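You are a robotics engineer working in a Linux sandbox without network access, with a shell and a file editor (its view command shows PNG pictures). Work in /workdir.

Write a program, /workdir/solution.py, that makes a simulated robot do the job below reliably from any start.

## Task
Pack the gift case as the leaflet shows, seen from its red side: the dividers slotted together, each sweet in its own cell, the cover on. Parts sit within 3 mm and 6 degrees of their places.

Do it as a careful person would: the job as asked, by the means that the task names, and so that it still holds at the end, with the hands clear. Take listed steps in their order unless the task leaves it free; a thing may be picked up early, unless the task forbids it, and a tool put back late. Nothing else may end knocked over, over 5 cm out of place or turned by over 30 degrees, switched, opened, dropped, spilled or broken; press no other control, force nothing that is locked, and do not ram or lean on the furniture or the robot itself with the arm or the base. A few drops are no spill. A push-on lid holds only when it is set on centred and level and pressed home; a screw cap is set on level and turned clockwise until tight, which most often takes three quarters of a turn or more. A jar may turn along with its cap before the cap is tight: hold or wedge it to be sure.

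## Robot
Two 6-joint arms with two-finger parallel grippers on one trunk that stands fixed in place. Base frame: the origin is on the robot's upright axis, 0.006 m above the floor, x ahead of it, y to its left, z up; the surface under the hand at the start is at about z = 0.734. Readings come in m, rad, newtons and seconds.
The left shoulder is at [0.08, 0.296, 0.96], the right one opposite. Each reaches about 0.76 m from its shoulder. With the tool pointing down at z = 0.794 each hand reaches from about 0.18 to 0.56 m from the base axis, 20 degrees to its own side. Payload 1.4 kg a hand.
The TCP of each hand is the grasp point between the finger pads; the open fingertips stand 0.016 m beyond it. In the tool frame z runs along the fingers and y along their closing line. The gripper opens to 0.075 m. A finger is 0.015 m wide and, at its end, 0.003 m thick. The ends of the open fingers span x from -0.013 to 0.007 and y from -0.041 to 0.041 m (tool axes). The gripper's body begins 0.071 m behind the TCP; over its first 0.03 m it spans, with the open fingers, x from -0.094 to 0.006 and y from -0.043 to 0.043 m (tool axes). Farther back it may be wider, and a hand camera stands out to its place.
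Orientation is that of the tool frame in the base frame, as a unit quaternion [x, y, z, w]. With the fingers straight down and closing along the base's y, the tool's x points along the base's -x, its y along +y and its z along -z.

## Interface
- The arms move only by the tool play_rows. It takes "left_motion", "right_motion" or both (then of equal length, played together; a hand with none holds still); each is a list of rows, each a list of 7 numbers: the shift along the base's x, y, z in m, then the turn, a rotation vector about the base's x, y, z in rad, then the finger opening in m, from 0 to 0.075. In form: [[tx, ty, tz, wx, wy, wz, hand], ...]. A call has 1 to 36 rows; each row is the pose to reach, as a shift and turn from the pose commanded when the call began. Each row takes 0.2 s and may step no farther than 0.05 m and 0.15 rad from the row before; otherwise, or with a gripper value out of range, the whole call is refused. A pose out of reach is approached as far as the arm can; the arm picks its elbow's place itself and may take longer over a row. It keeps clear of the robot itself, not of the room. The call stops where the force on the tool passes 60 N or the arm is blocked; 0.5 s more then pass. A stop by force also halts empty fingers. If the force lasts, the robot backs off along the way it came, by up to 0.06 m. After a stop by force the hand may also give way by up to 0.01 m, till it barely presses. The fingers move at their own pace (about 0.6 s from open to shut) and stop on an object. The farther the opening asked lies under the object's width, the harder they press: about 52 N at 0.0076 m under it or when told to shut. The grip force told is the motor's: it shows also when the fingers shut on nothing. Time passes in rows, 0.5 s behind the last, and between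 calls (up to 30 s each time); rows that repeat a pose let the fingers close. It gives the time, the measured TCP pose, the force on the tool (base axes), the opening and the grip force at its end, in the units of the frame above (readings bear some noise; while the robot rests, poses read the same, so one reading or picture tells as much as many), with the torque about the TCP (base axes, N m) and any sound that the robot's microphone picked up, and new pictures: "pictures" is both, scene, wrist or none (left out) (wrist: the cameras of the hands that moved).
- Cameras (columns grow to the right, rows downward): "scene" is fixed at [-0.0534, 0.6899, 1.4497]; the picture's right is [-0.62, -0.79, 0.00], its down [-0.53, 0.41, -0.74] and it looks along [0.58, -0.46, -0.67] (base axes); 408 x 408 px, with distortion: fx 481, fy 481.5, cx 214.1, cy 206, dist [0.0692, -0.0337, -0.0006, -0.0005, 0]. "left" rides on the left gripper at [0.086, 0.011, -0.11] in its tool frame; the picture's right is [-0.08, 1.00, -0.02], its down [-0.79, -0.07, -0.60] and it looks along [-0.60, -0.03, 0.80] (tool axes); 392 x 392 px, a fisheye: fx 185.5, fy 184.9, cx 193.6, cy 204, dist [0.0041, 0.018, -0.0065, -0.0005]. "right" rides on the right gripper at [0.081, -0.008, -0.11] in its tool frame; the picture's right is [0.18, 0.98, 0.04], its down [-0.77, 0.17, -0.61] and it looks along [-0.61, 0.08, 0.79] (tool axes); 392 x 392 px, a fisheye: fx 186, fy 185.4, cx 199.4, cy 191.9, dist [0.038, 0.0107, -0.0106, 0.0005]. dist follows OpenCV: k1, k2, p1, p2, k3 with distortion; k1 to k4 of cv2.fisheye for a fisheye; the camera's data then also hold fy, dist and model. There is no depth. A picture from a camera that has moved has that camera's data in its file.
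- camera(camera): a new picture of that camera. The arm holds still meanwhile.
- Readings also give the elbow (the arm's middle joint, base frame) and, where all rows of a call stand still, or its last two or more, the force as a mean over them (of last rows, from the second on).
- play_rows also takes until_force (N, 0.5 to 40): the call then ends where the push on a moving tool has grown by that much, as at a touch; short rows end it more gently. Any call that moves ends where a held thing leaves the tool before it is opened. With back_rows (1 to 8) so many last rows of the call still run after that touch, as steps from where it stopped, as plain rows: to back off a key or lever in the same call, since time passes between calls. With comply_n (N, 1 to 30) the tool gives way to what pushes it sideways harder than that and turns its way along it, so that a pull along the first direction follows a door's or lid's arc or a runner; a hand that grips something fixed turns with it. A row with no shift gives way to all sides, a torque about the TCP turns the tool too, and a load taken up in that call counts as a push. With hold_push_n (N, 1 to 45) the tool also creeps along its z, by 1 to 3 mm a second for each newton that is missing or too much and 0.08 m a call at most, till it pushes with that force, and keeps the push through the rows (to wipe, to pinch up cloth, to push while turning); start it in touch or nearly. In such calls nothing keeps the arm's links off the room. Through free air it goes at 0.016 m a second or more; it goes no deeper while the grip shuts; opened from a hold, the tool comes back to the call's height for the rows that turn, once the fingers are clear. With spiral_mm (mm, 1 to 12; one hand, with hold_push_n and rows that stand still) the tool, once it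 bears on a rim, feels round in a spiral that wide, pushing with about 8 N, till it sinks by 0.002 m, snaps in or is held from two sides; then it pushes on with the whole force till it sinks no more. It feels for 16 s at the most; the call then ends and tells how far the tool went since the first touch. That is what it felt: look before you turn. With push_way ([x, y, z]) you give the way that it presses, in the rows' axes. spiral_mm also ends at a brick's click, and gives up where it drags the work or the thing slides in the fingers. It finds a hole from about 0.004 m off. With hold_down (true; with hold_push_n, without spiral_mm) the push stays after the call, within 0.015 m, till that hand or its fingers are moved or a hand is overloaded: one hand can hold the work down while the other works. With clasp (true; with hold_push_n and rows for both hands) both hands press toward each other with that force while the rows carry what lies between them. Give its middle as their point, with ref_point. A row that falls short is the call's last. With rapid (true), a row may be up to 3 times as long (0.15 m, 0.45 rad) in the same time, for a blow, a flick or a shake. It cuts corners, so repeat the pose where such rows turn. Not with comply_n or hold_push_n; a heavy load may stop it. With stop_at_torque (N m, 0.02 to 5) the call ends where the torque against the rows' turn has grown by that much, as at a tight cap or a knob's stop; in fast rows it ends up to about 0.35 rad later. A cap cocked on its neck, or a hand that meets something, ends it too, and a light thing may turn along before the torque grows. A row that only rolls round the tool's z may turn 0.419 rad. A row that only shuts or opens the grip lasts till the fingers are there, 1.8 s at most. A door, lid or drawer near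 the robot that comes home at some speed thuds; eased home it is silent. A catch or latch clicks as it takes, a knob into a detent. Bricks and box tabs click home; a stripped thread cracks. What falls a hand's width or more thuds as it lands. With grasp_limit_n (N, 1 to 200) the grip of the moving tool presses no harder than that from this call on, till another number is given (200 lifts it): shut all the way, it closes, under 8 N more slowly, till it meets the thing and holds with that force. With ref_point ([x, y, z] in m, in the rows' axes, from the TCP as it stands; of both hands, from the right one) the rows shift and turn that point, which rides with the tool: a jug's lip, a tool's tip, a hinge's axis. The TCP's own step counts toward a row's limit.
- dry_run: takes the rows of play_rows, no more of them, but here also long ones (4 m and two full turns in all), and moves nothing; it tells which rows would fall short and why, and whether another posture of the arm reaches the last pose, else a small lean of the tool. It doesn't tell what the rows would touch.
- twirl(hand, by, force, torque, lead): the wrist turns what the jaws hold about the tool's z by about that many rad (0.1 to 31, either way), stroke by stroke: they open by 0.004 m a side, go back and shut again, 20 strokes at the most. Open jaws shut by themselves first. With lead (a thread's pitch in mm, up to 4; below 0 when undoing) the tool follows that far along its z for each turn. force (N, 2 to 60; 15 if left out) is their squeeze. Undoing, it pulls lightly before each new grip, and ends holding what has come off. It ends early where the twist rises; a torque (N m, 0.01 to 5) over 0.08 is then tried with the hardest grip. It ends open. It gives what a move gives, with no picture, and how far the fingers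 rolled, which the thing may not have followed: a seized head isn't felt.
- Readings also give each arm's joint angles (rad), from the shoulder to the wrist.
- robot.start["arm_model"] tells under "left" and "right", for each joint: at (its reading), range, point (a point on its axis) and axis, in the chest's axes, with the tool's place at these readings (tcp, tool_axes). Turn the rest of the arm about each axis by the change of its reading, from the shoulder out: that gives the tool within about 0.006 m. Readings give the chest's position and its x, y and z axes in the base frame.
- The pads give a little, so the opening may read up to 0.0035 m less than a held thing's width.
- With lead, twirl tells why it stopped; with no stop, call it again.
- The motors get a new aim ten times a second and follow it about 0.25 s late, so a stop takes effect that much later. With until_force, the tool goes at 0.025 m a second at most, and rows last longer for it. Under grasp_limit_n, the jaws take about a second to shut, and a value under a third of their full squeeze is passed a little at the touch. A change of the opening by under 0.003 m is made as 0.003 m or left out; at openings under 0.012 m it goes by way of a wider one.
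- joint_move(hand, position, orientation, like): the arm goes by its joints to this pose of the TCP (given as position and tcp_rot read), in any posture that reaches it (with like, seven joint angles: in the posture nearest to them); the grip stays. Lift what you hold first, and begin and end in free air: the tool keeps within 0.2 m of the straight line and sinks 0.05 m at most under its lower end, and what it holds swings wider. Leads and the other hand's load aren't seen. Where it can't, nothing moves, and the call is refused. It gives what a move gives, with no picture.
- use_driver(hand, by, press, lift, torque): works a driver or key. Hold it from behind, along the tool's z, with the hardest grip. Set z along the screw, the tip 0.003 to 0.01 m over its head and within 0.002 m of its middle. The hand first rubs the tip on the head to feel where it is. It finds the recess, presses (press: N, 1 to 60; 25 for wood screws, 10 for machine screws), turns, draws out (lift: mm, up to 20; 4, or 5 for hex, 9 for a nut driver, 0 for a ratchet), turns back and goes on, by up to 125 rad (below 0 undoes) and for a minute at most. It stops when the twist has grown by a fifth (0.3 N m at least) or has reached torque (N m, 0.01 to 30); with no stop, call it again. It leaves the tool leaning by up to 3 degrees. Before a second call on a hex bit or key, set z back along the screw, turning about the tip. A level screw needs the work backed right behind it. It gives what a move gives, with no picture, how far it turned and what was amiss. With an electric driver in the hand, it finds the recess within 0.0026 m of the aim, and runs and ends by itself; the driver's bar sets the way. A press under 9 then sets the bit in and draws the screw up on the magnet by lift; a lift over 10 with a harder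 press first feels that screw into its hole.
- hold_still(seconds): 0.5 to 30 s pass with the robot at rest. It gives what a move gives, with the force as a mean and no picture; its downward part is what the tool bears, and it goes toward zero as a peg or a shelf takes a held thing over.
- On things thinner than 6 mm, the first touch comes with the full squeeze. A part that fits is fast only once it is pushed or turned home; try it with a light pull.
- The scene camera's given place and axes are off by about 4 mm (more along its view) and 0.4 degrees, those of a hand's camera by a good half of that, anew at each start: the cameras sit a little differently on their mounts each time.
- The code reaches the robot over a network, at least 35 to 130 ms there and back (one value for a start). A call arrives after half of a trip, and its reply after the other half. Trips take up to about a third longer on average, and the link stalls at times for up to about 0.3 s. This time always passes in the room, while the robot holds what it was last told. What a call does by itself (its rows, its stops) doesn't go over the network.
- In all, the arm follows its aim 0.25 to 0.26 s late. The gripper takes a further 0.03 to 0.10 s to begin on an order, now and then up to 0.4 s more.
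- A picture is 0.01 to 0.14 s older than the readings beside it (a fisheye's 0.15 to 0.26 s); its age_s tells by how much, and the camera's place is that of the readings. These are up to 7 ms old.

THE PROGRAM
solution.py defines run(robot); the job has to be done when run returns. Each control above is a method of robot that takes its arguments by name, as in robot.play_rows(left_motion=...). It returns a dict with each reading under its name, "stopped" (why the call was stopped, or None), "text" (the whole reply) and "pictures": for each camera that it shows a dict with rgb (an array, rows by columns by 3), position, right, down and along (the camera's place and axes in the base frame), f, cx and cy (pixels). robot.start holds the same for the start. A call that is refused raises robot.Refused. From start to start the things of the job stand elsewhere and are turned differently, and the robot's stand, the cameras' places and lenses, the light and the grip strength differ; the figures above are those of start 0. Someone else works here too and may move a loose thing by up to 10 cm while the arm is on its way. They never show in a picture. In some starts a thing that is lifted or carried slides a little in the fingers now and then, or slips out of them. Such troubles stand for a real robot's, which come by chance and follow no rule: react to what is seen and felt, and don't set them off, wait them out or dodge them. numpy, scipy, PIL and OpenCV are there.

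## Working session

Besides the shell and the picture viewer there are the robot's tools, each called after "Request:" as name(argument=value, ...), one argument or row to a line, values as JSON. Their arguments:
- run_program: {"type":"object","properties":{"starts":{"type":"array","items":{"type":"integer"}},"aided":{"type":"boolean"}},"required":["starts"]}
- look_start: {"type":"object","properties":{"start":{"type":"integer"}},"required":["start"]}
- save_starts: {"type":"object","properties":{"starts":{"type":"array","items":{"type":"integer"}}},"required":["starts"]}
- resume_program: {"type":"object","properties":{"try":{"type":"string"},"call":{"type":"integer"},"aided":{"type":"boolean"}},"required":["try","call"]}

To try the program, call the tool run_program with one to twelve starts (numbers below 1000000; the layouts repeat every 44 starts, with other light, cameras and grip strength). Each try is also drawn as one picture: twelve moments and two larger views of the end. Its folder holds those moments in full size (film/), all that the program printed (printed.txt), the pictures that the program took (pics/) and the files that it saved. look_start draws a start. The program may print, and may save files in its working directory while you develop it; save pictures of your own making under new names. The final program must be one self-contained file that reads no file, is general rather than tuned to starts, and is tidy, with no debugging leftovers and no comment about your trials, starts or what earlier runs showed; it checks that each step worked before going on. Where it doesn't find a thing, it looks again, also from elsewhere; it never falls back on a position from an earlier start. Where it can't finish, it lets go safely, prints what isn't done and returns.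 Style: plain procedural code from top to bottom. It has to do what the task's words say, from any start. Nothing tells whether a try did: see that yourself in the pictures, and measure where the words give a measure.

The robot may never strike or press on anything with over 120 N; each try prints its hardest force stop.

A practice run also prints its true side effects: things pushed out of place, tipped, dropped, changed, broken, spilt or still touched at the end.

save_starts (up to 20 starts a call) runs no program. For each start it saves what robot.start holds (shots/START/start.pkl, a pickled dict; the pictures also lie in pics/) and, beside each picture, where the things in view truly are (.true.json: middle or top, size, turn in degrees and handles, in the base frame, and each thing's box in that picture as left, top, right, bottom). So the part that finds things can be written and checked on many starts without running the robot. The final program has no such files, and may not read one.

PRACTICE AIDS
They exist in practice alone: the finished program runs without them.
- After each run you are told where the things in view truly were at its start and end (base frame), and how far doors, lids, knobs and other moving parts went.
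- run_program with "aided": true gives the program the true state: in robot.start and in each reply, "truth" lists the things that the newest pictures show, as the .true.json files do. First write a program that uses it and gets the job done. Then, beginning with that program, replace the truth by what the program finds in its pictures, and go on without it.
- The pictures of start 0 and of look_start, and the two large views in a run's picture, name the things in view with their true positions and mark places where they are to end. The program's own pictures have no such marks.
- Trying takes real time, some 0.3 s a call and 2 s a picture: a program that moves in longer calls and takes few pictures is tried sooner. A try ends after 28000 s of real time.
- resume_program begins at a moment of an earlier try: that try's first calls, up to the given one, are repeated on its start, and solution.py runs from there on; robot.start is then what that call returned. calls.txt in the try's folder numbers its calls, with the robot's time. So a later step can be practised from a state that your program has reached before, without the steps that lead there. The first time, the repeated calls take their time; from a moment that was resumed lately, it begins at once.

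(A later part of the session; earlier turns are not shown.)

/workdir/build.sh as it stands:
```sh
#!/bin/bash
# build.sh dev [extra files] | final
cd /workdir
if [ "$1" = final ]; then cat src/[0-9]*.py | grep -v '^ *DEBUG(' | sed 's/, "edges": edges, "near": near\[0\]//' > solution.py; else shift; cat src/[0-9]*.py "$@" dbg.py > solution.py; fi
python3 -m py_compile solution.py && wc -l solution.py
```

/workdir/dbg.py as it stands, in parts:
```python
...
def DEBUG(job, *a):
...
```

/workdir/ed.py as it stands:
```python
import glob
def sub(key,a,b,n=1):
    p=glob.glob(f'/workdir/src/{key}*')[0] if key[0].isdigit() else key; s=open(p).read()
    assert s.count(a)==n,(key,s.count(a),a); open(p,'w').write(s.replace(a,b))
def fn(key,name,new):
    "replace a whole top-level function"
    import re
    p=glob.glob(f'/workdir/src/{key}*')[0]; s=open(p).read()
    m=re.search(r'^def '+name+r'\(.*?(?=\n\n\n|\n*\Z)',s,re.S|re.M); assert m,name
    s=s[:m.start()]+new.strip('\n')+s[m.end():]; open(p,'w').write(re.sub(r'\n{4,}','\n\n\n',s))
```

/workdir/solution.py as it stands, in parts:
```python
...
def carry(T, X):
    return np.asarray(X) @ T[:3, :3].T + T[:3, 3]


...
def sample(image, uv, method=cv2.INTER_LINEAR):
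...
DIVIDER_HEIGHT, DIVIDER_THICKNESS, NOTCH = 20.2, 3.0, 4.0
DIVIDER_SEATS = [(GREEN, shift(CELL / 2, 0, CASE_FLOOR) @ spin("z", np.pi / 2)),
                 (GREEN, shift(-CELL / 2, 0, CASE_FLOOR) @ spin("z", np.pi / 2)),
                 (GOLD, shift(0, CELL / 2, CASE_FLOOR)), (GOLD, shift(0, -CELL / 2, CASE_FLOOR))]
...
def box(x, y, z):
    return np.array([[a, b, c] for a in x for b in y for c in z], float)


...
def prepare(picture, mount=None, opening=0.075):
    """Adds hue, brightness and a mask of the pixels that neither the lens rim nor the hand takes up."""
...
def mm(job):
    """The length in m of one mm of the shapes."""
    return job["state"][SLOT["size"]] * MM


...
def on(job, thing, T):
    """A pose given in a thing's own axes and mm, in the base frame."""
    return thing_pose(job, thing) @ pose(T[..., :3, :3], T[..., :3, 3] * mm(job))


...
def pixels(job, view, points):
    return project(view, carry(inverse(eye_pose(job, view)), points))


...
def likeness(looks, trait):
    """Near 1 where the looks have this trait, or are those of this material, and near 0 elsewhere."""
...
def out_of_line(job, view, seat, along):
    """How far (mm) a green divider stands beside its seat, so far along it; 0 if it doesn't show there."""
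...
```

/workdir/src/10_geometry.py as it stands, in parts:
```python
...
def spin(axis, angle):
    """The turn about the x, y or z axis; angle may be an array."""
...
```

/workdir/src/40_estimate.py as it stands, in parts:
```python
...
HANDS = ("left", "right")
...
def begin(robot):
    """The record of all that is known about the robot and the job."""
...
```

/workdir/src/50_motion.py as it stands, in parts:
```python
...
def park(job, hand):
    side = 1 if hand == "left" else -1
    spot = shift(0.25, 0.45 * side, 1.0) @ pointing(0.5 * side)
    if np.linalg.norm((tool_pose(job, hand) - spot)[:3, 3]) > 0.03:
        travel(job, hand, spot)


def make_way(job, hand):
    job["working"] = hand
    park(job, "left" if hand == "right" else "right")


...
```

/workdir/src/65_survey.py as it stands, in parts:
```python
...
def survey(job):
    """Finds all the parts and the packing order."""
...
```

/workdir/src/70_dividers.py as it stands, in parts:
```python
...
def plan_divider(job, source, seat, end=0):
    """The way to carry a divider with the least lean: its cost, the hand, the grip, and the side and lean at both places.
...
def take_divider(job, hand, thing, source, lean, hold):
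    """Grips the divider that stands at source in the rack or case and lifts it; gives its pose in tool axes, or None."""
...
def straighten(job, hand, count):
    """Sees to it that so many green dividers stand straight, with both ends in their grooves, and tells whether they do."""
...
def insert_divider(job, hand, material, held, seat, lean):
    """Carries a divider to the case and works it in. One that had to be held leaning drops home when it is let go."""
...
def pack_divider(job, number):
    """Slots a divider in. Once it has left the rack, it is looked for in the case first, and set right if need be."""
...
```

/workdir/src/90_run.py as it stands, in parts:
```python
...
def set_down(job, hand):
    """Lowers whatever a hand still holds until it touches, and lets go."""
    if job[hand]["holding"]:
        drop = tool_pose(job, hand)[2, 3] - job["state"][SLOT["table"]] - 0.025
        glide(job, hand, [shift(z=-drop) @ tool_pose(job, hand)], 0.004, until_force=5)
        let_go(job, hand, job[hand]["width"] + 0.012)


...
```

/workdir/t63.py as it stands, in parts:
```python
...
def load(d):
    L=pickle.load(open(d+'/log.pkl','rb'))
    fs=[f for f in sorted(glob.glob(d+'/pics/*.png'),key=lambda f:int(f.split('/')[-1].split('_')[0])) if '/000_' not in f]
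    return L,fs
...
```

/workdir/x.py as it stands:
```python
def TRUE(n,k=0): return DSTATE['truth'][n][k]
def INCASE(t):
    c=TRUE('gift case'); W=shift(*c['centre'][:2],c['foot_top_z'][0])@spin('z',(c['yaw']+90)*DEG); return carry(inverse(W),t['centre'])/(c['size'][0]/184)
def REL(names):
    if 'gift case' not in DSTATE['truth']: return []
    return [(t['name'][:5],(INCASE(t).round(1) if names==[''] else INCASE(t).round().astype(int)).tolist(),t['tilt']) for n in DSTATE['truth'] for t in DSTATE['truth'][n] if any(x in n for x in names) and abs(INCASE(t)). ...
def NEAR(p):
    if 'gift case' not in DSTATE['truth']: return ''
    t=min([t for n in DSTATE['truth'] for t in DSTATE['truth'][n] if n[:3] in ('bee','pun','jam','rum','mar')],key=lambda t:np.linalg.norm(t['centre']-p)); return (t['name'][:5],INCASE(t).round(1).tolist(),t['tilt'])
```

View /workdir/v/a.png

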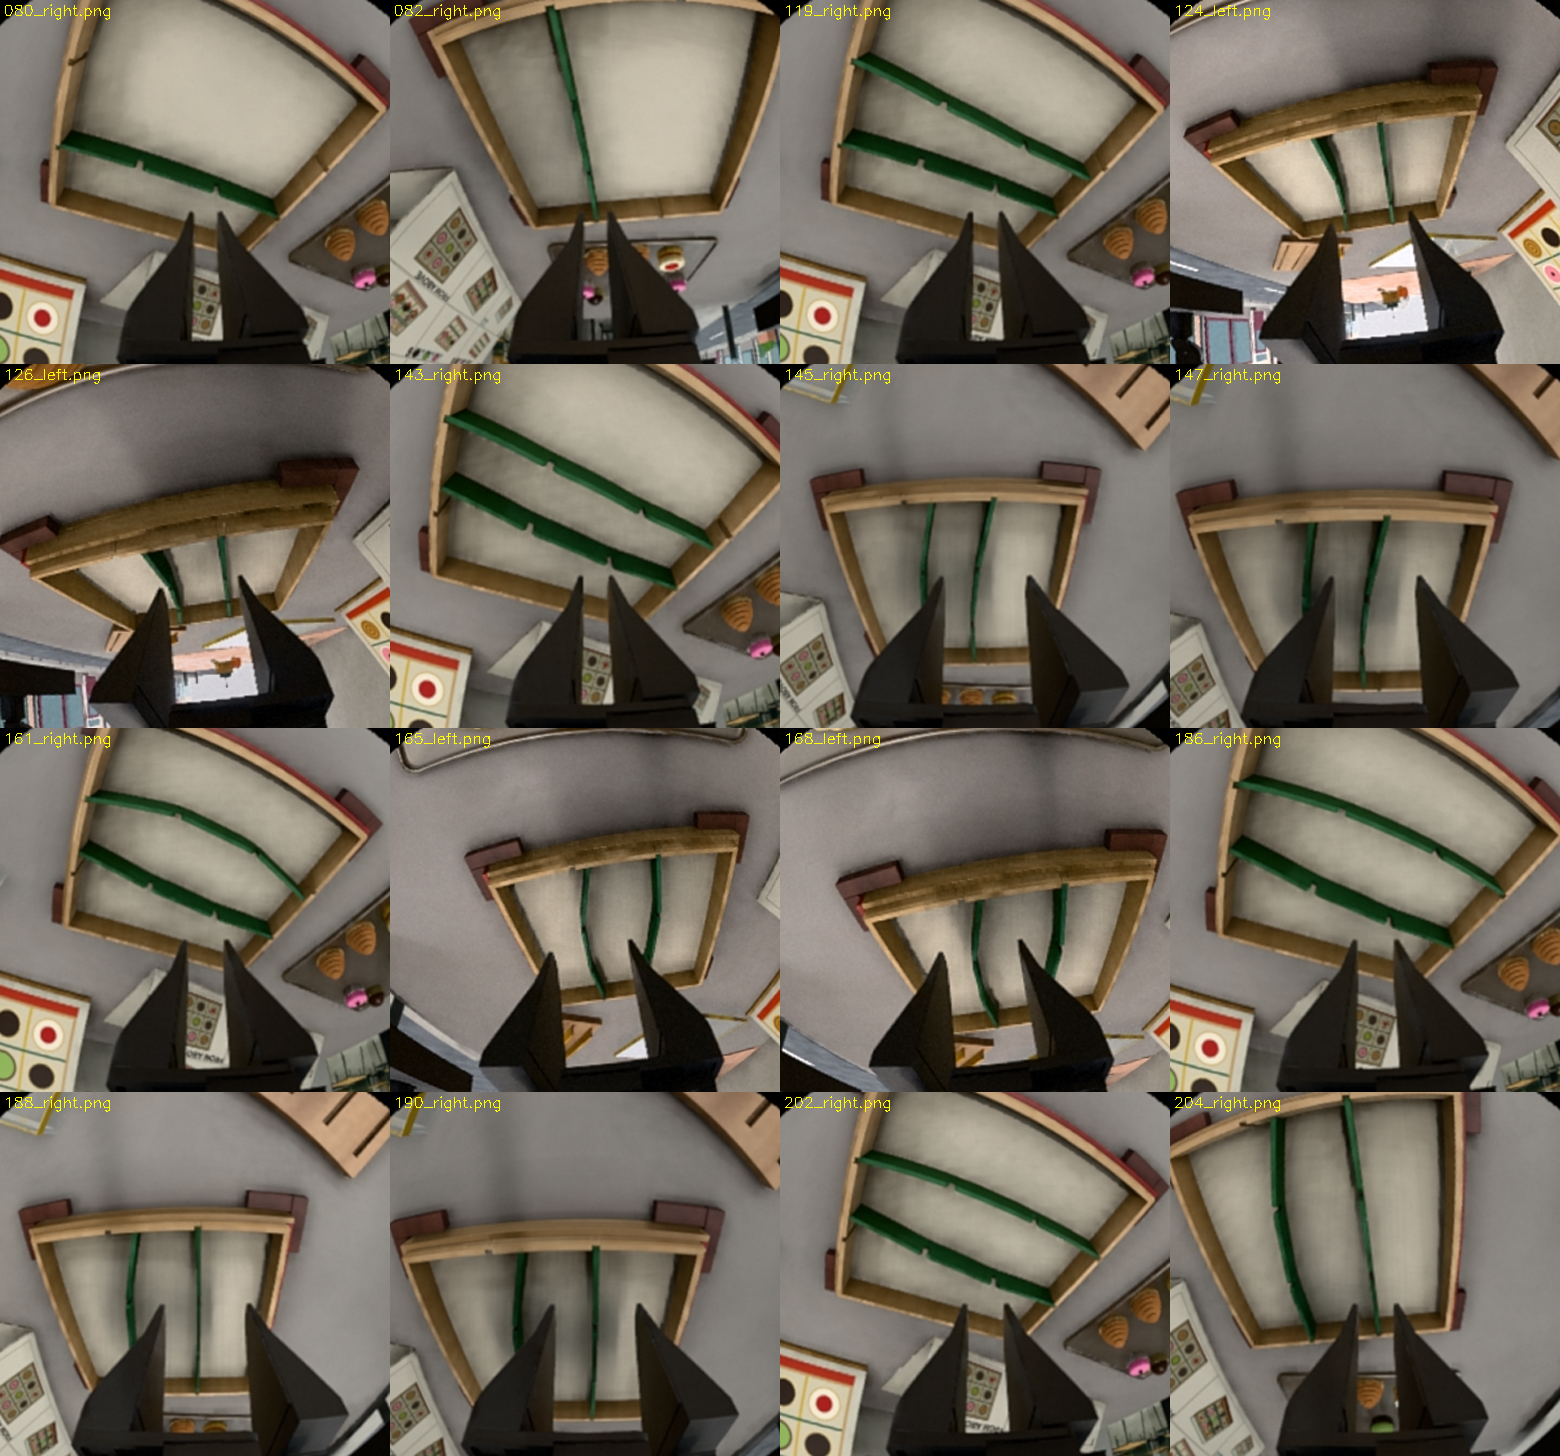

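```bash
cd /workdir && cat dbg.py; cat t55.py; cat src/80_sweets.py
```

```text
import pickle, copy, sys, time
np.set_printoptions(precision=2, suppress=True, linewidth=220)
DLOG = []; DMOV = []; DTXT = []; DSTATE = {"call": 0, "truth": {}, "t0": time.process_time()}
def SIX(T): return (to_six(T) * [1000, 1000, 1000, 57.3, 57.3, 57.3]).round(2)
def SAY(*a): DTXT.append(f'[{DSTATE["call"]}] ' + " ".join(f"{x:.4g}" if isinstance(x, float) else str(x) for x in a))
def DEBUG(job, *a):
    who = sys._getframe(1).f_code.co_name
    if who == "play":
        h, r, aim = a; f = sys._getframe(2); names = []
        while f and len(names) < 2: names.append(f.f_code.co_name); f = f.f_back
        DMOV.append((h, job[h]["joints"], joints_for(job[h]["links"], aim)[0], r[h + "_ft_force"], r[h + "_ft_torque"]))
        SAY("  mv", h[0], "<".join(names), (tool_pose(job, h)[:3, 3] * 1000).round(1), "lag", ((read_pose(r, h) - aim)[:3, 3] * 1000).round(1), ((job[h]["joints"] - joints_for(job[h]["links"], aim)[0]) * 1000).round().astype(int), "F", r[h + "_ft_force"], "w", r[h + "_grip_width"], r[h + "_gripper_force"], r["stopped"] or "", *[l for l in r["text"].split("\n") if not l.startswith(("left", "right", "chest", "clock", "truth"))])
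    elif who == "look":
        v = a[0]
        DLOG.append(dict(call=DSTATE["call"], who=sys._getframe(2).f_code.co_name, view={k: x for k, x in v.items() if k not in ("image", "looks", "free", "rgb")}, job=copy.deepcopy({k: x for k, x in job.items() if k not in ("robot", "views")}), truth=DSTATE.get("last"), fits=[]))
    elif len(a) == 4 and isinstance(a[1], dict) and "share" in a[1]:
        v, f, T0, thing = a
        SAY("  fit", thing, round(float(f["share"]), 2), len(f.get("near", [])), SIX(inverse(T0) @ f["pose"]))
        if "edges" in f and DLOG: DLOG[-1]["fits"].append((thing, project(v, carry(f["pose"], f["edges"]["points"])).astype(np.float32), f["near"] > 0.2, f["pose"], T0))
    else: SAY(*a)
class Spy:
    def __init__(s, r): s.r = r; s.start = r.start; s.Refused = r.Refused; s.note(r.start)
    def note(s, r):
        if r.get("truth"):
            DSTATE["last"] = r["truth"]
            for n in {t["name"] for t in r["truth"]}: DSTATE["truth"][n] = [t for t in r["truth"] if t["name"] == n]
    def __getattr__(s, n):
        def f(**k):
            DSTATE["call"] += 1; r = getattr(s.r, n)(**k); s.note(r); return r
        return f
_run = run
def run(robot):
    try: _run(Spy(robot))
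    finally:
        SAY("cpu", time.process_time() - DSTATE["t0"])
        open("dbg.txt", "w").write("\n".join(DTXT) + "\n"); pickle.dump(DLOG, open("log.pkl", "wb")); pickle.dump(DMOV, open("mov.pkl", "wb"))
def COVER(): return [(t['centre'],t['yaw'],t['tilt']) for t in DSTATE['truth'].get('clear cover',[])]
import sys,glob,re
for d in sorted(sum([glob.glob('runs/'+p+'*') for p in sys.argv[1:]],[])):
    try: L=open(d+'/dbg.txt').read().split('\n')
    except: continue
    k=[i for i,l in enumerate(L) if 'STEP cover' in l]
    if not k: continue
    out=[]
    for l in L[k[0]:]:
        if re.search(r'\] try',l): out.append('|')
        elif re.search(r'\] +(now|off) ',l):
            v=[float(x) for x in re.findall(r'\[([^\]]*)\]',l)[-1].split()]
            out.append('(%.0f,%.0f,%.1f)'%(v[0],(v[1]+v[2])/2,(v[3]+v[4])/2))
        elif '] result' in l: out.append('R')
    print(d[5:],' '.join(out)[:700])
# ---------------------------------------------------------------- sweets

# The opening (mm) at which the fingers just hold each kind; the softer it is, the more it gives.
SWEET_GRIPS = {BEEHIVE: 34.1, RUM: 34.1, JAM: 34.9, MARZIPAN: 34.3, PUNCH: 33.8}
SAME_CELL = 0.014


def cell_point(job, cell):
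    row, column = cell
    return on(job, "case", shift((row - 1) * CELL, (1 - column) * CELL, CASE_FLOOR))[:3, 3]


def sweet_model(job, sweet, T):
    """The model of a sweet at a pose in the base frame, with the things near it that may hide part of it."""
    near = case_and_dividers(job)
    for other in job["sweets"]:
        if other is not sweet and not other["lost"]:
            near += placed(sweet_solids(other["kind"]), within(job, "case", shift(*other["point"])))
    near = [(corners, CLUTTER) for corners, _ in placed(near, inverse(within(job, "case", T)))
            if (corners.min(0) < 50).all() and (corners.max(0) > [-50, -50, 13]).all()]
    return make_model(sweet_solids(sweet["kind"]) + near, 3, CLUTTER)


def sweet_hold(job, pitch):
    """The tool's pose from the foot of a sweet: low enough to hold it, high enough not to drag a divider up."""
    return shift(z=12.5 * mm(job) + 2 * MM) @ pointing(0, pitch) @ shift(z=2 * MM - FINGERTIP)


def clearance(job, sweet, tools, opening):
    """How far the fingers keep from the cells' walls and from the other sweets."""
    outline = [[x, side * (opening / 2 / MM + thick), 16 - up] for up, thick in ((0, 3), (8, 4), (16, 5), (24, 6.5), (32, 8), (48, 15))
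               for x in (6, -up / 2, -6 - 0.9 * up) for side in (1, -1)]
    points = np.array(outline) * MM @ np.swapaxes(tools[..., :3, :3], -1, -2) + tools[..., None, :3, 3]
    X = carry(inverse(thing_pose(job, "case")), points) / mm(job)
    square = abs(X[..., :2]).max(-1)
    aside = np.where(square < 1.5 * CELL, (CELL - DIVIDER_THICKNESS) / 2 - abs(wrap(X[..., :2], CELL)).max(-1), square - CASE_OUTER)
    gaps = [np.maximum(aside, X[..., 2] - CASE_TOP - 1)]
    for other in job["sweets"]:
        if other is not sweet:
            X = (points - other["point"]) / mm(job)
            gaps.append(np.maximum(np.hypot(X[..., 0], X[..., 1]) - SWEET_RADIUS, X[..., 2] - SWEET_HEIGHT))
    return np.min(gaps, (0, -1)) * mm(job)


def sweet_opening(job, point):
    return 35 * mm(job) + (2 if in_case(job, point) else 4) * FINGER_STEP


def plan_sweet(job, sweet, source, goal, hands=HANDS):
    """The best way to carry a sweet upright between two points: its cost, the hand, its pitch and its yaw at both ends."""
    pitch, yaw = np.meshgrid(np.arange(0, 49, 4) * DEG, np.arange(-120, 121, 7.5) * DEG + place_of(job, "case")[3], indexing="ij")
    plans = []
    for hand in hands:
        costs = []
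        for point in (source, goal):
            tools = shift(*point) @ spin("z", yaw) @ sweet_hold(job, pitch)
            joints, room = joints_at(job, hand, tools)
            room = np.minimum(room, joints_at(job, hand, shift(z=0.05) @ tools)[1])
            tight = np.maximum(4 - clearance(job, sweet, tools, sweet_opening(job, point)) / MM, 0)
            twist = abs(joints[..., 4] - np.pi / 2) + 0.3 * abs(joints[..., 5])
            costs.append(0.15 * tight ** 2 + twist + 150 * np.maximum(0.03 - room, 0) + 2000 * (room < 0.006))
        if np.linalg.norm(goal - source) <= SAME_CELL:
            costs = [np.mean(costs, 0)] * 2
        total = costs[0].min(1) + costs[1].min(1) + ((pitch[:, 0] / DEG - 12) / 15) ** 2 + 2 * (hand != job["working"])
        best = total.argmin()
        plans.append((total[best], hand, pitch[best, 0], *(yaw[best, cost[best].argmin()] for cost in costs)))
    return min(plans)


def next_move(job, sweet, cell, hands=HANDS):
    """Where to carry a sweet next, and how: to its cell, or to an empty one from where the other hand can take it on."""
    source, goal = sweet["point"], cell_point(job, cell)
    plan = plan_sweet(job, sweet, source, goal, hands)
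    moves = [(plan[0], goal, plan)]
    if plan[0] > 25:
        for between_cell in np.ndindex(3, 3):
            stop = cell_point(job, between_cell)
            if min(np.linalg.norm(other["point"] - stop) for other in job["sweets"]) > 0.03:
                plan = plan_sweet(job, sweet, source, stop, hands)
                cost = plan[0] + plan_sweet(job, sweet, stop, goal)[0] + 10 * (job["order"][between_cell] == sweet["kind"])
                moves.append((cost, stop, plan))
    return min(moves, key=lambda move: move[0])


def stands_there(job, view, sweet):
    """Makes a sweet the item, and tells whether its model fits near its recorded place."""
    floor, doubt = (CASE_FLOOR, 0) if in_case(job, sweet["point"]) else (TRAY_FLOOR, 1 * MM)
    suppose(job, "item", [*sweet["point"][:2], floor * mm(job), 0], [4 * MM, 4 * MM, doubt, 0])
    sweet["lost"] = not locate(job, view, "item", sweet_model(job, sweet, thing_pose(job, "item")), 0.55)
    if not sweet["lost"]:
        sweet["point"], sweet["not at"] = thing_pose(job, "item")[:3, 3], []
    return not sweet["lost"]


def seek_elsewhere(job, sweet):
    sweet["lost"], sweet["not at"] = True, sweet["not at"][-1:] + [sweet["point"].copy()]
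    note_sweets(job, look_round(job))


def spot_sweet(job, hand, sweet):
    """Looks down on a sweet. Tells whether it stands about where it should; if not, it is searched for."""
    expected = sweet["point"].copy()
    for distance, swing in ((0.18, 0), (0.2, 0.7), (0.28, -0.7)):
        view = look_at(job, best_eye(job, hand, expected), expected + [0, 0, 0.015], distance, swing)
        if in_case(job, expected):
            locate(job, view, "case", case_model(job))
            if stands_there(job, view, sweet):
                return True
        sweet["lost"] = True
        note_sweets(job, [view], centre=expected, reach=0.16)
        if np.linalg.norm(sweet["point"] - expected) > 0.025:
            return False
        if stands_there(job, view, sweet):
            return True
    seek_elsewhere(job, sweet)
    return False


def measure_sweet(job, hand, sweet):
    """Looks at a sweet in its cell from other sides too, till two views agree or one is outvoted."""
    places = [within(job, "case", shift(*sweet["point"]))[:3, 3]]
    for swing in (0.8, -0.8):
        view = look_at(job, best_eye(job, hand, sweet["point"]), sweet["point"] + [0, 0, 0.015], 0.17, swing, 24)
        locate(job, view, "case", case_model(job))
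        if stands_there(job, view, sweet):
            places.append(within(job, "case", shift(*sweet["point"]))[:3, 3])
            if np.ptp(places, axis=0).max() < 1.2:
                break
    DEBUG(job, "places", np.array(places)[:, :2].ravel())
    sweet.update(point=on(job, "case", shift(*np.median(places, 0)))[:3, 3], lost=False)


def take_sweet(job, hand, sweet, yaw, pitch):
    """Grips the item softly; gives its pose in tool axes, or None."""
    def grasp(height):
        return shift(z=height) @ thing_pose(job, "item") @ spin("z", yaw) @ sweet_hold(job, pitch)

    def look_again():
        view = look(job, hand)
        if in_case(job, sweet["point"]):
            locate(job, view, "case", case_model(job))
        return locate(job, view, "item", sweet_model(job, sweet, thing_pose(job, "item")), 0.5)

    opening = sweet_opening(job, sweet["point"])
    make_way(job, hand)
    travel(job, hand, grasp(0.055), opening=opening, grasp_limit_n=200)
    glide(job, hand, [grasp(0.03)])
    if look_again():
        steer(job, hand, grasp(0.017), (1.2 * MM, 2.5 * MM, 1 * DEG), 3)
        ease(job, hand, grasp(0.001))
        look_again()
        if (tool_pose(job, hand) - grasp(0))[2, 3] < 6 * MM:
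            steer(job, hand, grasp(0), (1.2 * MM, 0.8 * MM, 1 * DEG), 3)
            DEBUG(job, "grasp", SIX(inverse(grasp(0)) @ tool_pose(job, hand))[:2], (tool_pose(job, hand) - grasp(0))[2, 3] / MM)
            if pinch(job, hand, SWEET_GRIPS[sweet["kind"]] * mm(job), opening):
                held = inverse(tool_pose(job, hand)) @ thing_pose(job, "item") @ spin("z", yaw)
                return shift(y=-held[1, 3]) @ held
    let_go(job, hand, opening)
    return None


def watch_sweet(job, hand, sweet, held):
    """Looks at the sweet in the hand and at the case under it; gives its pose in tool axes."""
    view, model = look(job, hand), sweet_model(job, sweet, tool_pose(job, hand) @ held)
    fit = fit_held(job, view, model, held, leeway(np.array([1, 0.4, 1.5]) * MM, np.array([0.2, 0.2, 0.01]) * DEG))
    held = fit["pose"] if fit["share"] > 0.5 else held
    job[hand]["load"] = [carry(held, lathe([(SWEET_RADIUS, 0), (SWEET_RADIUS, SWEET_HEIGHT)], 8) * mm(job))]
    locate(job, past_load(job, view), "case", case_model(job), 0.3)
    return held


def put_sweet(job, hand, sweet, held, goal, yaw):
    """Brings the gripped sweet to just over a point on the floor of the case, unless it slips out on the way."""
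    def over(height):
        return shift(z=height) @ thing_pose(job, "case") @ spot @ inverse(held)

    def slipped():
        sweet["point"][:2] = (tool_pose(job, hand) @ held)[:2, 3]
        return not job[hand]["holding"]

    spot = inverse(thing_pose(job, "case")) @ shift(*goal) @ spin("z", yaw)
    if np.linalg.norm(goal - sweet["point"]) > SAME_CELL:
        rise(job, hand, 0.055, 0.004)
        if slipped():
            return
        travel(job, hand, over(0.05))
        if slipped():
            return
        glide(job, hand, [over(0.036)], 0.004)
        held = watch_sweet(job, hand, sweet, held)
        steer(job, hand, over(0.025), (1.5 * MM, 3 * MM, 1 * DEG))
        if slipped():
            return
        ease(job, hand, over(0.006))
    else:
        steer(job, hand, over(0.004), (1 * MM, 1.5 * MM, 1.5 * DEG), 4)
    held = watch_sweet(job, hand, sweet, held)
    for height in (0.0025, 0.004):
        if slipped() or steer(job, hand, over(height), (0.6 * MM, 1.5 * MM, 1.5 * DEG), 4):
            break
    DEBUG(job, "now", SIX(inverse(over(0) @ held) @ tool_pose(job, hand) @ held))


def pack_sweet(job, cell, tolerance):
    """Brings a sweet of the right kind to a cell, and shifts it there until it is seen to stand in the middle."""
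    kind = job["order"][cell]
    choice = [sweet for sweet in job["sweets"] if sweet["cell"] == cell]
    choice = choice or [sweet for sweet in job["sweets"] if sweet["kind"] == kind and sweet["cell"] is None]
    sweet = min(choice, key=lambda sweet: next_move(job, sweet, cell)[0] + 500 * sweet["lost"])
    sweet["cell"], misses, empty_grips = cell, [], 0
    for _ in range(18):
        hand = next_move(job, sweet, cell)[2][1]
        if not spot_sweet(job, hand, sweet):
            continue
        if np.linalg.norm(sweet["point"] - cell_point(job, cell)) < SAME_CELL:
            measure_sweet(job, hand, sweet)
            misses.append((sweet["point"] - cell_point(job, cell)) * [1, 1, 0])
            off = np.linalg.norm(misses[-1])
            DEBUG(job, "result", cell, kind, (carry(inverse(thing_pose(job, "case")), sweet["point"]) / mm(job)).round(1), off / MM, NEAR(sweet["point"]))
            if off < tolerance + 0.15 * MM * len(misses):
                return
            if len(misses) >= 8 and off < 6 * MM:
                print(f"A sweet stays {off / MM:.0f} mm from the middle of its cell.")
                return
        cost, goal, (_, _, pitch, yaw, goal_yaw) = next_move(job, sweet, cell, [hand])
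        DEBUG(job, "plan", hand, cost, np.degrees([pitch, yaw, goal_yaw]), goal - cell_point(job, cell))
        held = take_sweet(job, hand, sweet, yaw, pitch) if cost < 1000 else None
        empty_grips += held is None
        if held is not None:
            put_sweet(job, hand, sweet, held, goal - np.clip(0.3 * sum(misses[1:]), -2 * MM, 2 * MM), goal_yaw)
            let_go(job, hand, 35 * mm(job) + 5 * MM)
        elif empty_grips % 3 == 0 and not misses:
            seek_elsewhere(job, sweet)
    raise Trouble("a sweet could not be found, reached or set in its cell")


def pack_row(job, row):
    """Fills a row, beginning at the end away from the loose sweets."""
    tray = np.mean([sweet["point"] for sweet in job["sweets"]], 0)
    for column in sorted(range(3), key=lambda column: -np.linalg.norm(cell_point(job, (row, column)) - tray)):
        pack_sweet(job, (row, column), 1.2 * MM)


def check_packing(job):
    """Looks once more at all that later steps may have disturbed, and sets it right."""
    for number, (material, _) in enumerate(DIVIDER_SEATS):
        if material == GOLD:
            pack_divider(job, number)
    for cell in np.ndindex(3, 3):
        pack_sweet(job, cell, 1.7 * MM)
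```

```bash
cd /workdir && cat > e1.py <<'EOF'
from ed import *
fn('70','out_of_line','''def out_of_line(job, view, seat, along):
    """How far (mm) the nearer green divider stands beside a seat, so far along it; 0 if none shows there."""
    offsets = np.arange(-42, 42.1, 0.5)
    slab = box(along + np.array([-3, 0, 3]), (-1.5, 0, 1.5), np.linspace(0, DIVIDER_HEIGHT, 8))
    points = carry(on(job, "case", seat), (slab + offsets[:, None, None] * [0, 1, 0]) * mm(job))
    green = likeness(sample(view["looks"], pixels(job, view, points)), "green").mean(1)
    green *= abs(offsets - offsets[np.argmax(green - abs(offsets) / 120)]) < 8
    return np.average(offsets, weights=np.maximum(green - 0.85 * green.max(), 0)) if green.max() > 0.4 else 0
''')
EOF
PYTHONPATH=. python3 e1.py; ./build.sh dev x.py; grep -n "def look(" -A28 solution.py | head -60; grep -n "def make_view" -A25 solution.py | head -50; python3 - <<'EOF'
import json,glob
for s in (38,42):
  for f in glob.glob(f'/workdir/shots/{s}/pics/*.true.json')+glob.glob(f'/workdir/runs/*_start{s}/pics/*.true.json')[:5]:
    d=json.load(open(f)); d=d if isinstance(d,list) else d.get('things',d)
    for t in d:
        if t['name']=='gift case': print(s,t['centre'],t['yaw'],t['size']); break
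EOF
```

```text
2007 solution.py
820:def look(job, hand):
821-    """A new picture from a hand's camera."""
822-    arm = job[hand]
823-    view = prepare(job["robot"].camera(camera=hand)["pictures"][hand], arm["mount"], arm["width"])
824-    view.update(hand=hand, joints=arm["joints"])
825-    DEBUG(job, view)
826-    return view
827-
828-
829-def park(job, hand):
830-    side = 1 if hand == "left" else -1
831-    spot = shift(0.25, 0.45 * side, 1.0) @ pointing(0.5 * side)
832-    if np.linalg.norm((tool_pose(job, hand) - spot)[:3, 3]) > 0.03:
833-        travel(job, hand, spot)
834-
835-
836-def make_way(job, hand):
837-    job["working"] = hand
838-    park(job, "left" if hand == "right" else "right")
839-
840-
841-def viewpoint(job, hand, point, distance, swing, least_slant):
842-    """The tool pose within reach from which the camera looks most steeply at a point, clear of the fingers."""
843-    way = point - job[hand]["links"]["root"]
844-    slant, turned = (a.ravel() for a in np.meshgrid(np.arange(least_slant, 57, 4) * DEG, swing * np.array([1, 0.5, 0])))
845-    yaw = np.arctan2(way[1], way[0]) + turned
846-    eye = point + distance * np.c_[-np.sin(slant) * np.cos(yaw), -np.sin(slant) * np.sin(yaw), np.cos(slant)]
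847-    tools = shift(*eye.T) @ pointing(yaw, slant - 12 * DEG) @ shift(*-job[hand]["mount"][:3, 3])
848-    room = joints_at(job, hand, tools)[1]
42 [0.525, -0.08, 0.76] -90.0 [0.195, 0.195, 0.029]
42 [0.525, -0.08, 0.76] -90.0 [0.195, 0.195, 0.029]
42 [0.525, -0.08, 0.76] -90.0 [0.195, 0.195, 0.029]
```

```bash
cd /workdir && grep -n "^def prepare" -A22 solution.py; cat > t69.py <<'EOF'
import sys,glob,pickle,re,cv2,numpy as np
import solution as S
from solution import *
n=0
for d in sorted(sum([glob.glob('runs/'+p+'_*') for p in sys.argv[1:]],[])):
    try: L=pickle.load(open(d+'/log.pkl','rb'))
    except Exception: continue
    E={int(m[1]):(np.array(m[2].split(),float),m[3]) for m in (re.match(r'\[(\d+)\] ends \[(.*?)\] (.*)',l) for l in open(d+'/dbg.txt')) if m}
    pics=sorted([f for f in glob.glob(d+'/pics/*.png') if '/000_' not in f],key=lambda f:int(f.split('/')[-1].split('_')[0]))
    if len(pics)!=len(L): print('skip',d,len(pics),len(L)); continue
    for e,f in zip(L,pics):
        if e['call'] not in E: continue
        job=e['job']; v=e['view']; h=v['hand']
        if len(job['state'])<56: continue
        import json
        pic=json.load(open(f[:-4]+'.json')); pic['rgb']=cv2.imread(f)[...,::-1].copy()
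        view=prepare(pic,job[h]['mount'],job[h]['width']); view.update(v)
        old,tr=E[e['call']]; n+=1
        new=np.array([[out_of_line(job,view,seat,a) for a in (0,75,-75)] for _,seat in DIVIDER_SEATS[:len(old)//3]]).ravel()
        if abs(abs(new)-old).max()>0.3 or old.max()>2.7: print(d[5:],e['call'],old.round(1),new.round(1))
print(n)
EOF
python3 t69.py 064 063
```

```text
331:def prepare(picture, mount=None, opening=0.075):
332-    """Adds hue, brightness and a mask of the pixels that neither the lens rim nor the hand takes up."""
333-    view = dict(picture, image=picture["rgb"].astype(np.float32))
334-    height, width = view["image"].shape[:2]
335-    hidden = np.zeros((height, width), np.uint8)
336-    hidden[[0, -1]] = hidden[:, [0, -1]] = 1
337-    if mount is not None:
338-        v, u = np.mgrid[:height, :width]
339-        hidden[np.hypot(u - view["cx"], v - view["cy"]) > LENS_RIM * view["f"]] = 1
340-        for corners in hand_solids(opening):
341-            paint(hidden, view, carry(inverse(mount), corners))
342-    view["free"] = (cv2.dilate(hidden, cv2.getStructuringElement(cv2.MORPH_ELLIPSE, (7, 7))) == 0).astype(np.float32)
343-    looks = looks_of(cv2.GaussianBlur(view["image"], (0, 0), 0.7))
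344-    plain = looks[(view["free"] > 0) & (looks[..., 2] > 3.7) & (looks[..., 2] < 5.45) & (np.abs(looks[..., :2]).max(2) < 0.45)]
345-    grey = np.median(plain, 0) if len(plain) else np.array([0, 0, 4.8])
346-    for reach in (0.12, 0.07, 0.05):
347-        near = plain[np.linalg.norm((plain - grey)[:, :2], axis=1) < reach]
348-        grey = np.median(near, 0) if len(near) else grey
349-    view["looks"], view["grey"] = (looks - grey).astype(np.float32), grey
350-    return view
351-
352-
353-def looks_of(colour):
064_start181 99 [0.3 0.6 0.4 0.  0.3 0.3] [ 0.5  0.2  0.1  0.4  0.1 -0.1]
064_start181 131 [ 3.5  0.6 18.3  0.1  0.5  0.6] [ -3.6  -0.6 -18.6  -0.3  -0.6  -0.8]
064_start181 149 [1.1 0.3 0.4 0.4 0.8 0.3] [ 1.  -0.8  0.7 -0.1 -1.   0.4]
064_start181 175 [0.8 0.2 0.3 0.1 0.4 0.8] [-0.4 -0.5 -1.8 -1.1 -1.1 -2.1]
064_start181 206 [11.1  7.1  2.9  0.2  0.5  1. ] [-11.6  -7.3  -3.8  -0.8  -0.8  -1.8]
064_start181 224 [0.6 0.4 0.2 0.3 0.1 0.4] [1.8 0.9 0.9 1.9 1.5 1. ]
064_start181 256 [0.7 0.4 0.2 1.2 1.1 1.2] [-1.5 -2.4 -2.1 -3.3 -3.1 -3.4]
064_start181 319 [0.6 0.6 0.6 0.1 0.1 0.8] [-1.7 -1.7 -1.9 -1.3 -1.1 -2.2]
064_start181 348 [0.4 1.1 0.3 0.2 0.3 0.9] [-0.7 -1.1 -0.7 -0.6 -0.6 -1.4]
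064_start181 382 [0.5 0.7 0.6 1.1 0.8 1.2] [-0.7 -0.8 -0.9 -1.4 -1.  -1.6]
064_start183 65 [0.3 0.3 0.6] [1.7 1.6 1.5]
064_start183 99 [0.2 0.7 0.3 0.  0.6 0.1] [-0.8 -1.3 -1.2 -0.8 -1.3 -1. ]
064_start183 127 [0.5 1.5 0.4 0.2 0.8 0.2] [ 0.9 -0.3  1.2  0.9  0.2  1.1]
064_start183 157 [0.4 1.2 0.1 0.1 0.7 0.3] [-2.4 -2.9 -3.  -1.9 -2.4 -2.7]
064_start183 196 [0.4 1.2 0.8 0.2 0.3 0.4] [-0.3 -1.1 -0.6  0.2  0.2  0. ]
064_start183 228 [0.3 0.4 0.8 1.4 0.8 1.1] [-2.6 -2.4 -3.6 -3.4 -2.6 -3.4]
064_start183 254 [1.  1.3 1.  0.2 0.6 0.5] [ 0.1 -0.4  0.3  0.9  0.4  0.7]
064_start183 282 [0.1 0.7 0.1 0.5 1.  0.3] [-0.5 -1.4 -0.6 -1.  -1.6 -0.9]
064_start183 319 [ 3.6 19.6  9.1  0.2  8.   0.8] [-2.7 20.8 -8.4  0.5  0.1 -0.1]
064_start183 332 [ 5.3  1.4 19.7  0.   0.5  0.7] [ -4.3  -0.5 -18.7   1.    0.5   0.4]
064_start183 379 [0.4 0.8 0.4 0.1 0.5 0.2] [-2.8 -3.1 -2.8 -2.2 -2.5 -1.9]
064_start277 63 [0.3 0.4 0.1] [0.5 0.4 0.7]
064_start277 129 [0.6 1.1 0.4 0.1 0.6 0.5] [-0.9 -1.4 -0.7 -0.2 -0.9 -0.9]
064_start277 157 [0.4 0.6 0.3 9.9 4.6 2.4] [-0.2 -0.4 -0.1 -9.8 -4.4 -2.4]
064_start277 173 [0.3 0.3 0.5 0.8 0.4 0.4] [1.3 1.6 1.  2.3 2.  1.1]
064_start277 203 [1.6 1.2 1.3 0.1 0.4 0.7] [-2.  -1.2 -2.  -0.2 -0.5 -1.2]
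064_start277 263 [0.  0.4 0.1 0.5 0.4 0.6] [ 0.7  0.2  0.7  0.2  0.2 -0. ]
064_start277 292 [0.4 0.5 0.2 9.4 3.8 2.1] [ 0.1  0.   0.2 -9.  -3.5 -1.6]
064_start277 305 [0.3 0.4 0.3 0.8 0.3 0.1] [1.1 1.1 1.1 2.1 1.7 1.2]
064_start277 333 [1.4 0.8 1.3 0.1 0.2 0.9] [-2.4 -1.4 -2.9 -0.8 -0.7 -2.1]
064_start277 366 [0.8 0.7 0.2 1.  1.2 0.9] [-1.5 -1.6 -0.8 -1.7 -2.1 -1.4]
064_start280 68 [0.  0.9 0.4] [ 0.5 -0.5  0.2]
064_start280 105 [0.3 0.6 0.5 0.7 0.8 0.6] [-0.7 -1.  -1.  -0.9 -0.8 -0.9]
064_start280 143 [0.3 0.9 0.8 0.2 0.7 0. ] [ 0.4 -0.6  0.4  0.3 -0.6  0.8]
064_start280 171 [ 0.5  0.6  0.6 10.5  6.2  2.7] [ 0.2  0.2  0.  -9.9 -5.5 -2.2]
064_start280 217 [0.2 0.4 0.5 0.4 0.3 0.4] [-0.4 -1.  -1.  -0.1 -0.8 -0.9]
064_start280 247 [0.1 0.3 0.3 1.3 1.2 1.4] [-2.2 -2.8 -2.4 -3.3 -3.4 -3.2]
064_start280 276 [0.3 0.7 0.6 0.6 0.6 0.4] [ 0.1 -0.6  0.  -0.3 -0.7  0.1]
064_start280 304 [0.8 0.2 0.8 9.2 3.6 2.2] [ 0.1  0.8 -0.2 -8.4 -2.8 -1.5]
064_start280 321 [0.7 0.4 0.6 1.  0.5 0. ] [-1.9 -1.5 -2.  -0.1 -0.4 -1.2]
064_start280 355 [1.2 1.4 0.8 0.2 0.4 0.4] [-2.2 -2.5 -1.7 -0.8 -1.6 -1.4]
064_start280 381 [0.7 0.6 0.6 0.2 0.2 0.1] [-1.3 -1.2 -1.2 -0.2 -0.6 -0.3]
064_start283 62 [0.5 0.2 1. ] [2.3 2.8 1.6]
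064_start283 101 [ 0.4 10.9  1.1  3.1 17.7  0.7] [ -0.5  -0.7  -1.2  -2.9 -17.1  -0.6]
064_start283 126 [0.  0.4 0.2 0.6 0.6 0.5] [ 0.4 -0.2  0.3 -0.4 -0.4 -0.1]
064_start283 160 [1.2 0.6 0.2 0.5 0.2 0.6] [ 1.4  1.   0.3 -0.4  0.1 -0.6]
064_start283 190 [0.8 0.2 0.1 0.5 0.1 0.4] [ 1.2  0.5  0.2  0.6  0.1 -0.4]
064_start283 246 [0.2 0.1 0.6 0.1 0.4 1.1] [-2.  -2.  -2.6 -1.8 -2.  -2.9]
064_start283 275 [0.1 0.1 0.4 1.1 0.5 1.4] [-0.3 -0.8 -0.5 -1.7 -1.4 -2. ]
064_start283 319 [6.2 0.9 1.1 0.5 0.6 0.6] [ 5.8 -1.2  0.7 -0.7 -0.7 -0.8]
064_start283 332 [0.9 0.6 1.1 0.5 0.2 0.9] [-1.6 -0.9 -2.1 -1.  -0.3 -1.9]
064_start283 366 [0.6 0.7 0.4 1.  1.1 0.6] [ 0.3 -0.1  0.9 -0.1 -0.6  0.6]
064_start283 393 [0.7 0.  0.4 0.  0.5 0.2] [2.7 1.7 2.7 2.  1.3 2.4]
064_start283 426 [0.2 0.2 1.2 1.1 0.8 0.8] [-2.4 -2.2 -3.5 -2.9 -2.5 -2.9]
064_start85 65 [11.3 12.7  0.3] [12.7 14.3  1.6]
064_start85 81 [0.5 1.  0.4] [-0.8 -1.4 -0.5]
064_start85 118 [0.6 0.7 0.6 0.7 0.5 0.9] [-2.6 -2.8 -2.5 -2.2 -2.1 -2.3]
064_start85 153 [ 1.8  0.8 13.2  0.6  0.6  0.8] [ -3.   -1.9 -14.1  -1.1  -1.1  -1.2]
064_start85 170 [0.9 0.1 0.4 0.4 0.8 0.5] [ 1.1 -0.2  1.   0.1 -0.6  0.3]
064_start85 203 [0.5 0.2 0.5 0.2 0.4 0.6] [-2.  -2.3 -3.4 -1.9 -2.1 -3. ]
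064_start85 232 [1.1 1.2 0.8 0.1 0.5 0.7] [-2.4 -2.7 -2.2 -1.2 -1.8 -1.8]
064_start85 263 [0.5 0.4 0.3 0.4 0.3 0.8] [-2.5 -2.5 -2.1 -2.  -2.  -2.4]
064_start85 294 [0.5 1.3 0.4 0.3 0.8 0.7] [-1.4 -2.3 -1.2 -1.  -1.5 -1.2]
064_start85 325 [ 0.5  1.   1.2 10.5  7.4  2.2] [ -0.5  -0.8  -1.3 -10.3  -7.1  -2.1]
064_start85 341 [0.5 1.1 0.9 0.2 0.6 0.6] [-1.3 -1.9 -1.6 -0.4 -0.9 -0.8]
064_start85 370 [0.1 0.8 0.1 0.  0.5 0.2] [-0.2 -0.9 -0.   0.3 -0.2  0.2]
064_start85 404 [0.2 0.  0.4 0.6 0.4 1.1] [-2.8 -2.6 -3.  -2.9 -2.5 -3.3]
73
```

```bash
cd /workdir && cat > x4.py <<'EOF'
def run(robot):
    job = begin(robot); survey(job)
    try:
        DEBUG(job, "STEP", "green")
        for number in (0, 1): pack_divider(job, number)
        for k in range(22):
            material, seat = DIVIDER_SEATS[k % 2]; job["packed"].discard(k % 2)
            cost, hand, hold, ((side, lean), (ss, sl)) = plan_divider(job, on(job, "case", seat), on(job, "case", seat), (-1, -1, 1)[k // 2 % 3])
            make_way(job, hand)
            held = take_divider(job, hand, "case", seat @ spin("z", side), lean, hold)
            insert_divider(job, hand, material, held, seat @ spin("z", ss), sl)
            ok = straighten(job, hand, 2); job["packed"].add(k % 2)
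            if not ok: print("not straight", k); break
    except Trouble as t: print(t)
    for hand in HANDS: set_down(job, hand); park(job, hand)
EOF
./build.sh dev x.py x4.py
```

```text
2022 solution.py
```

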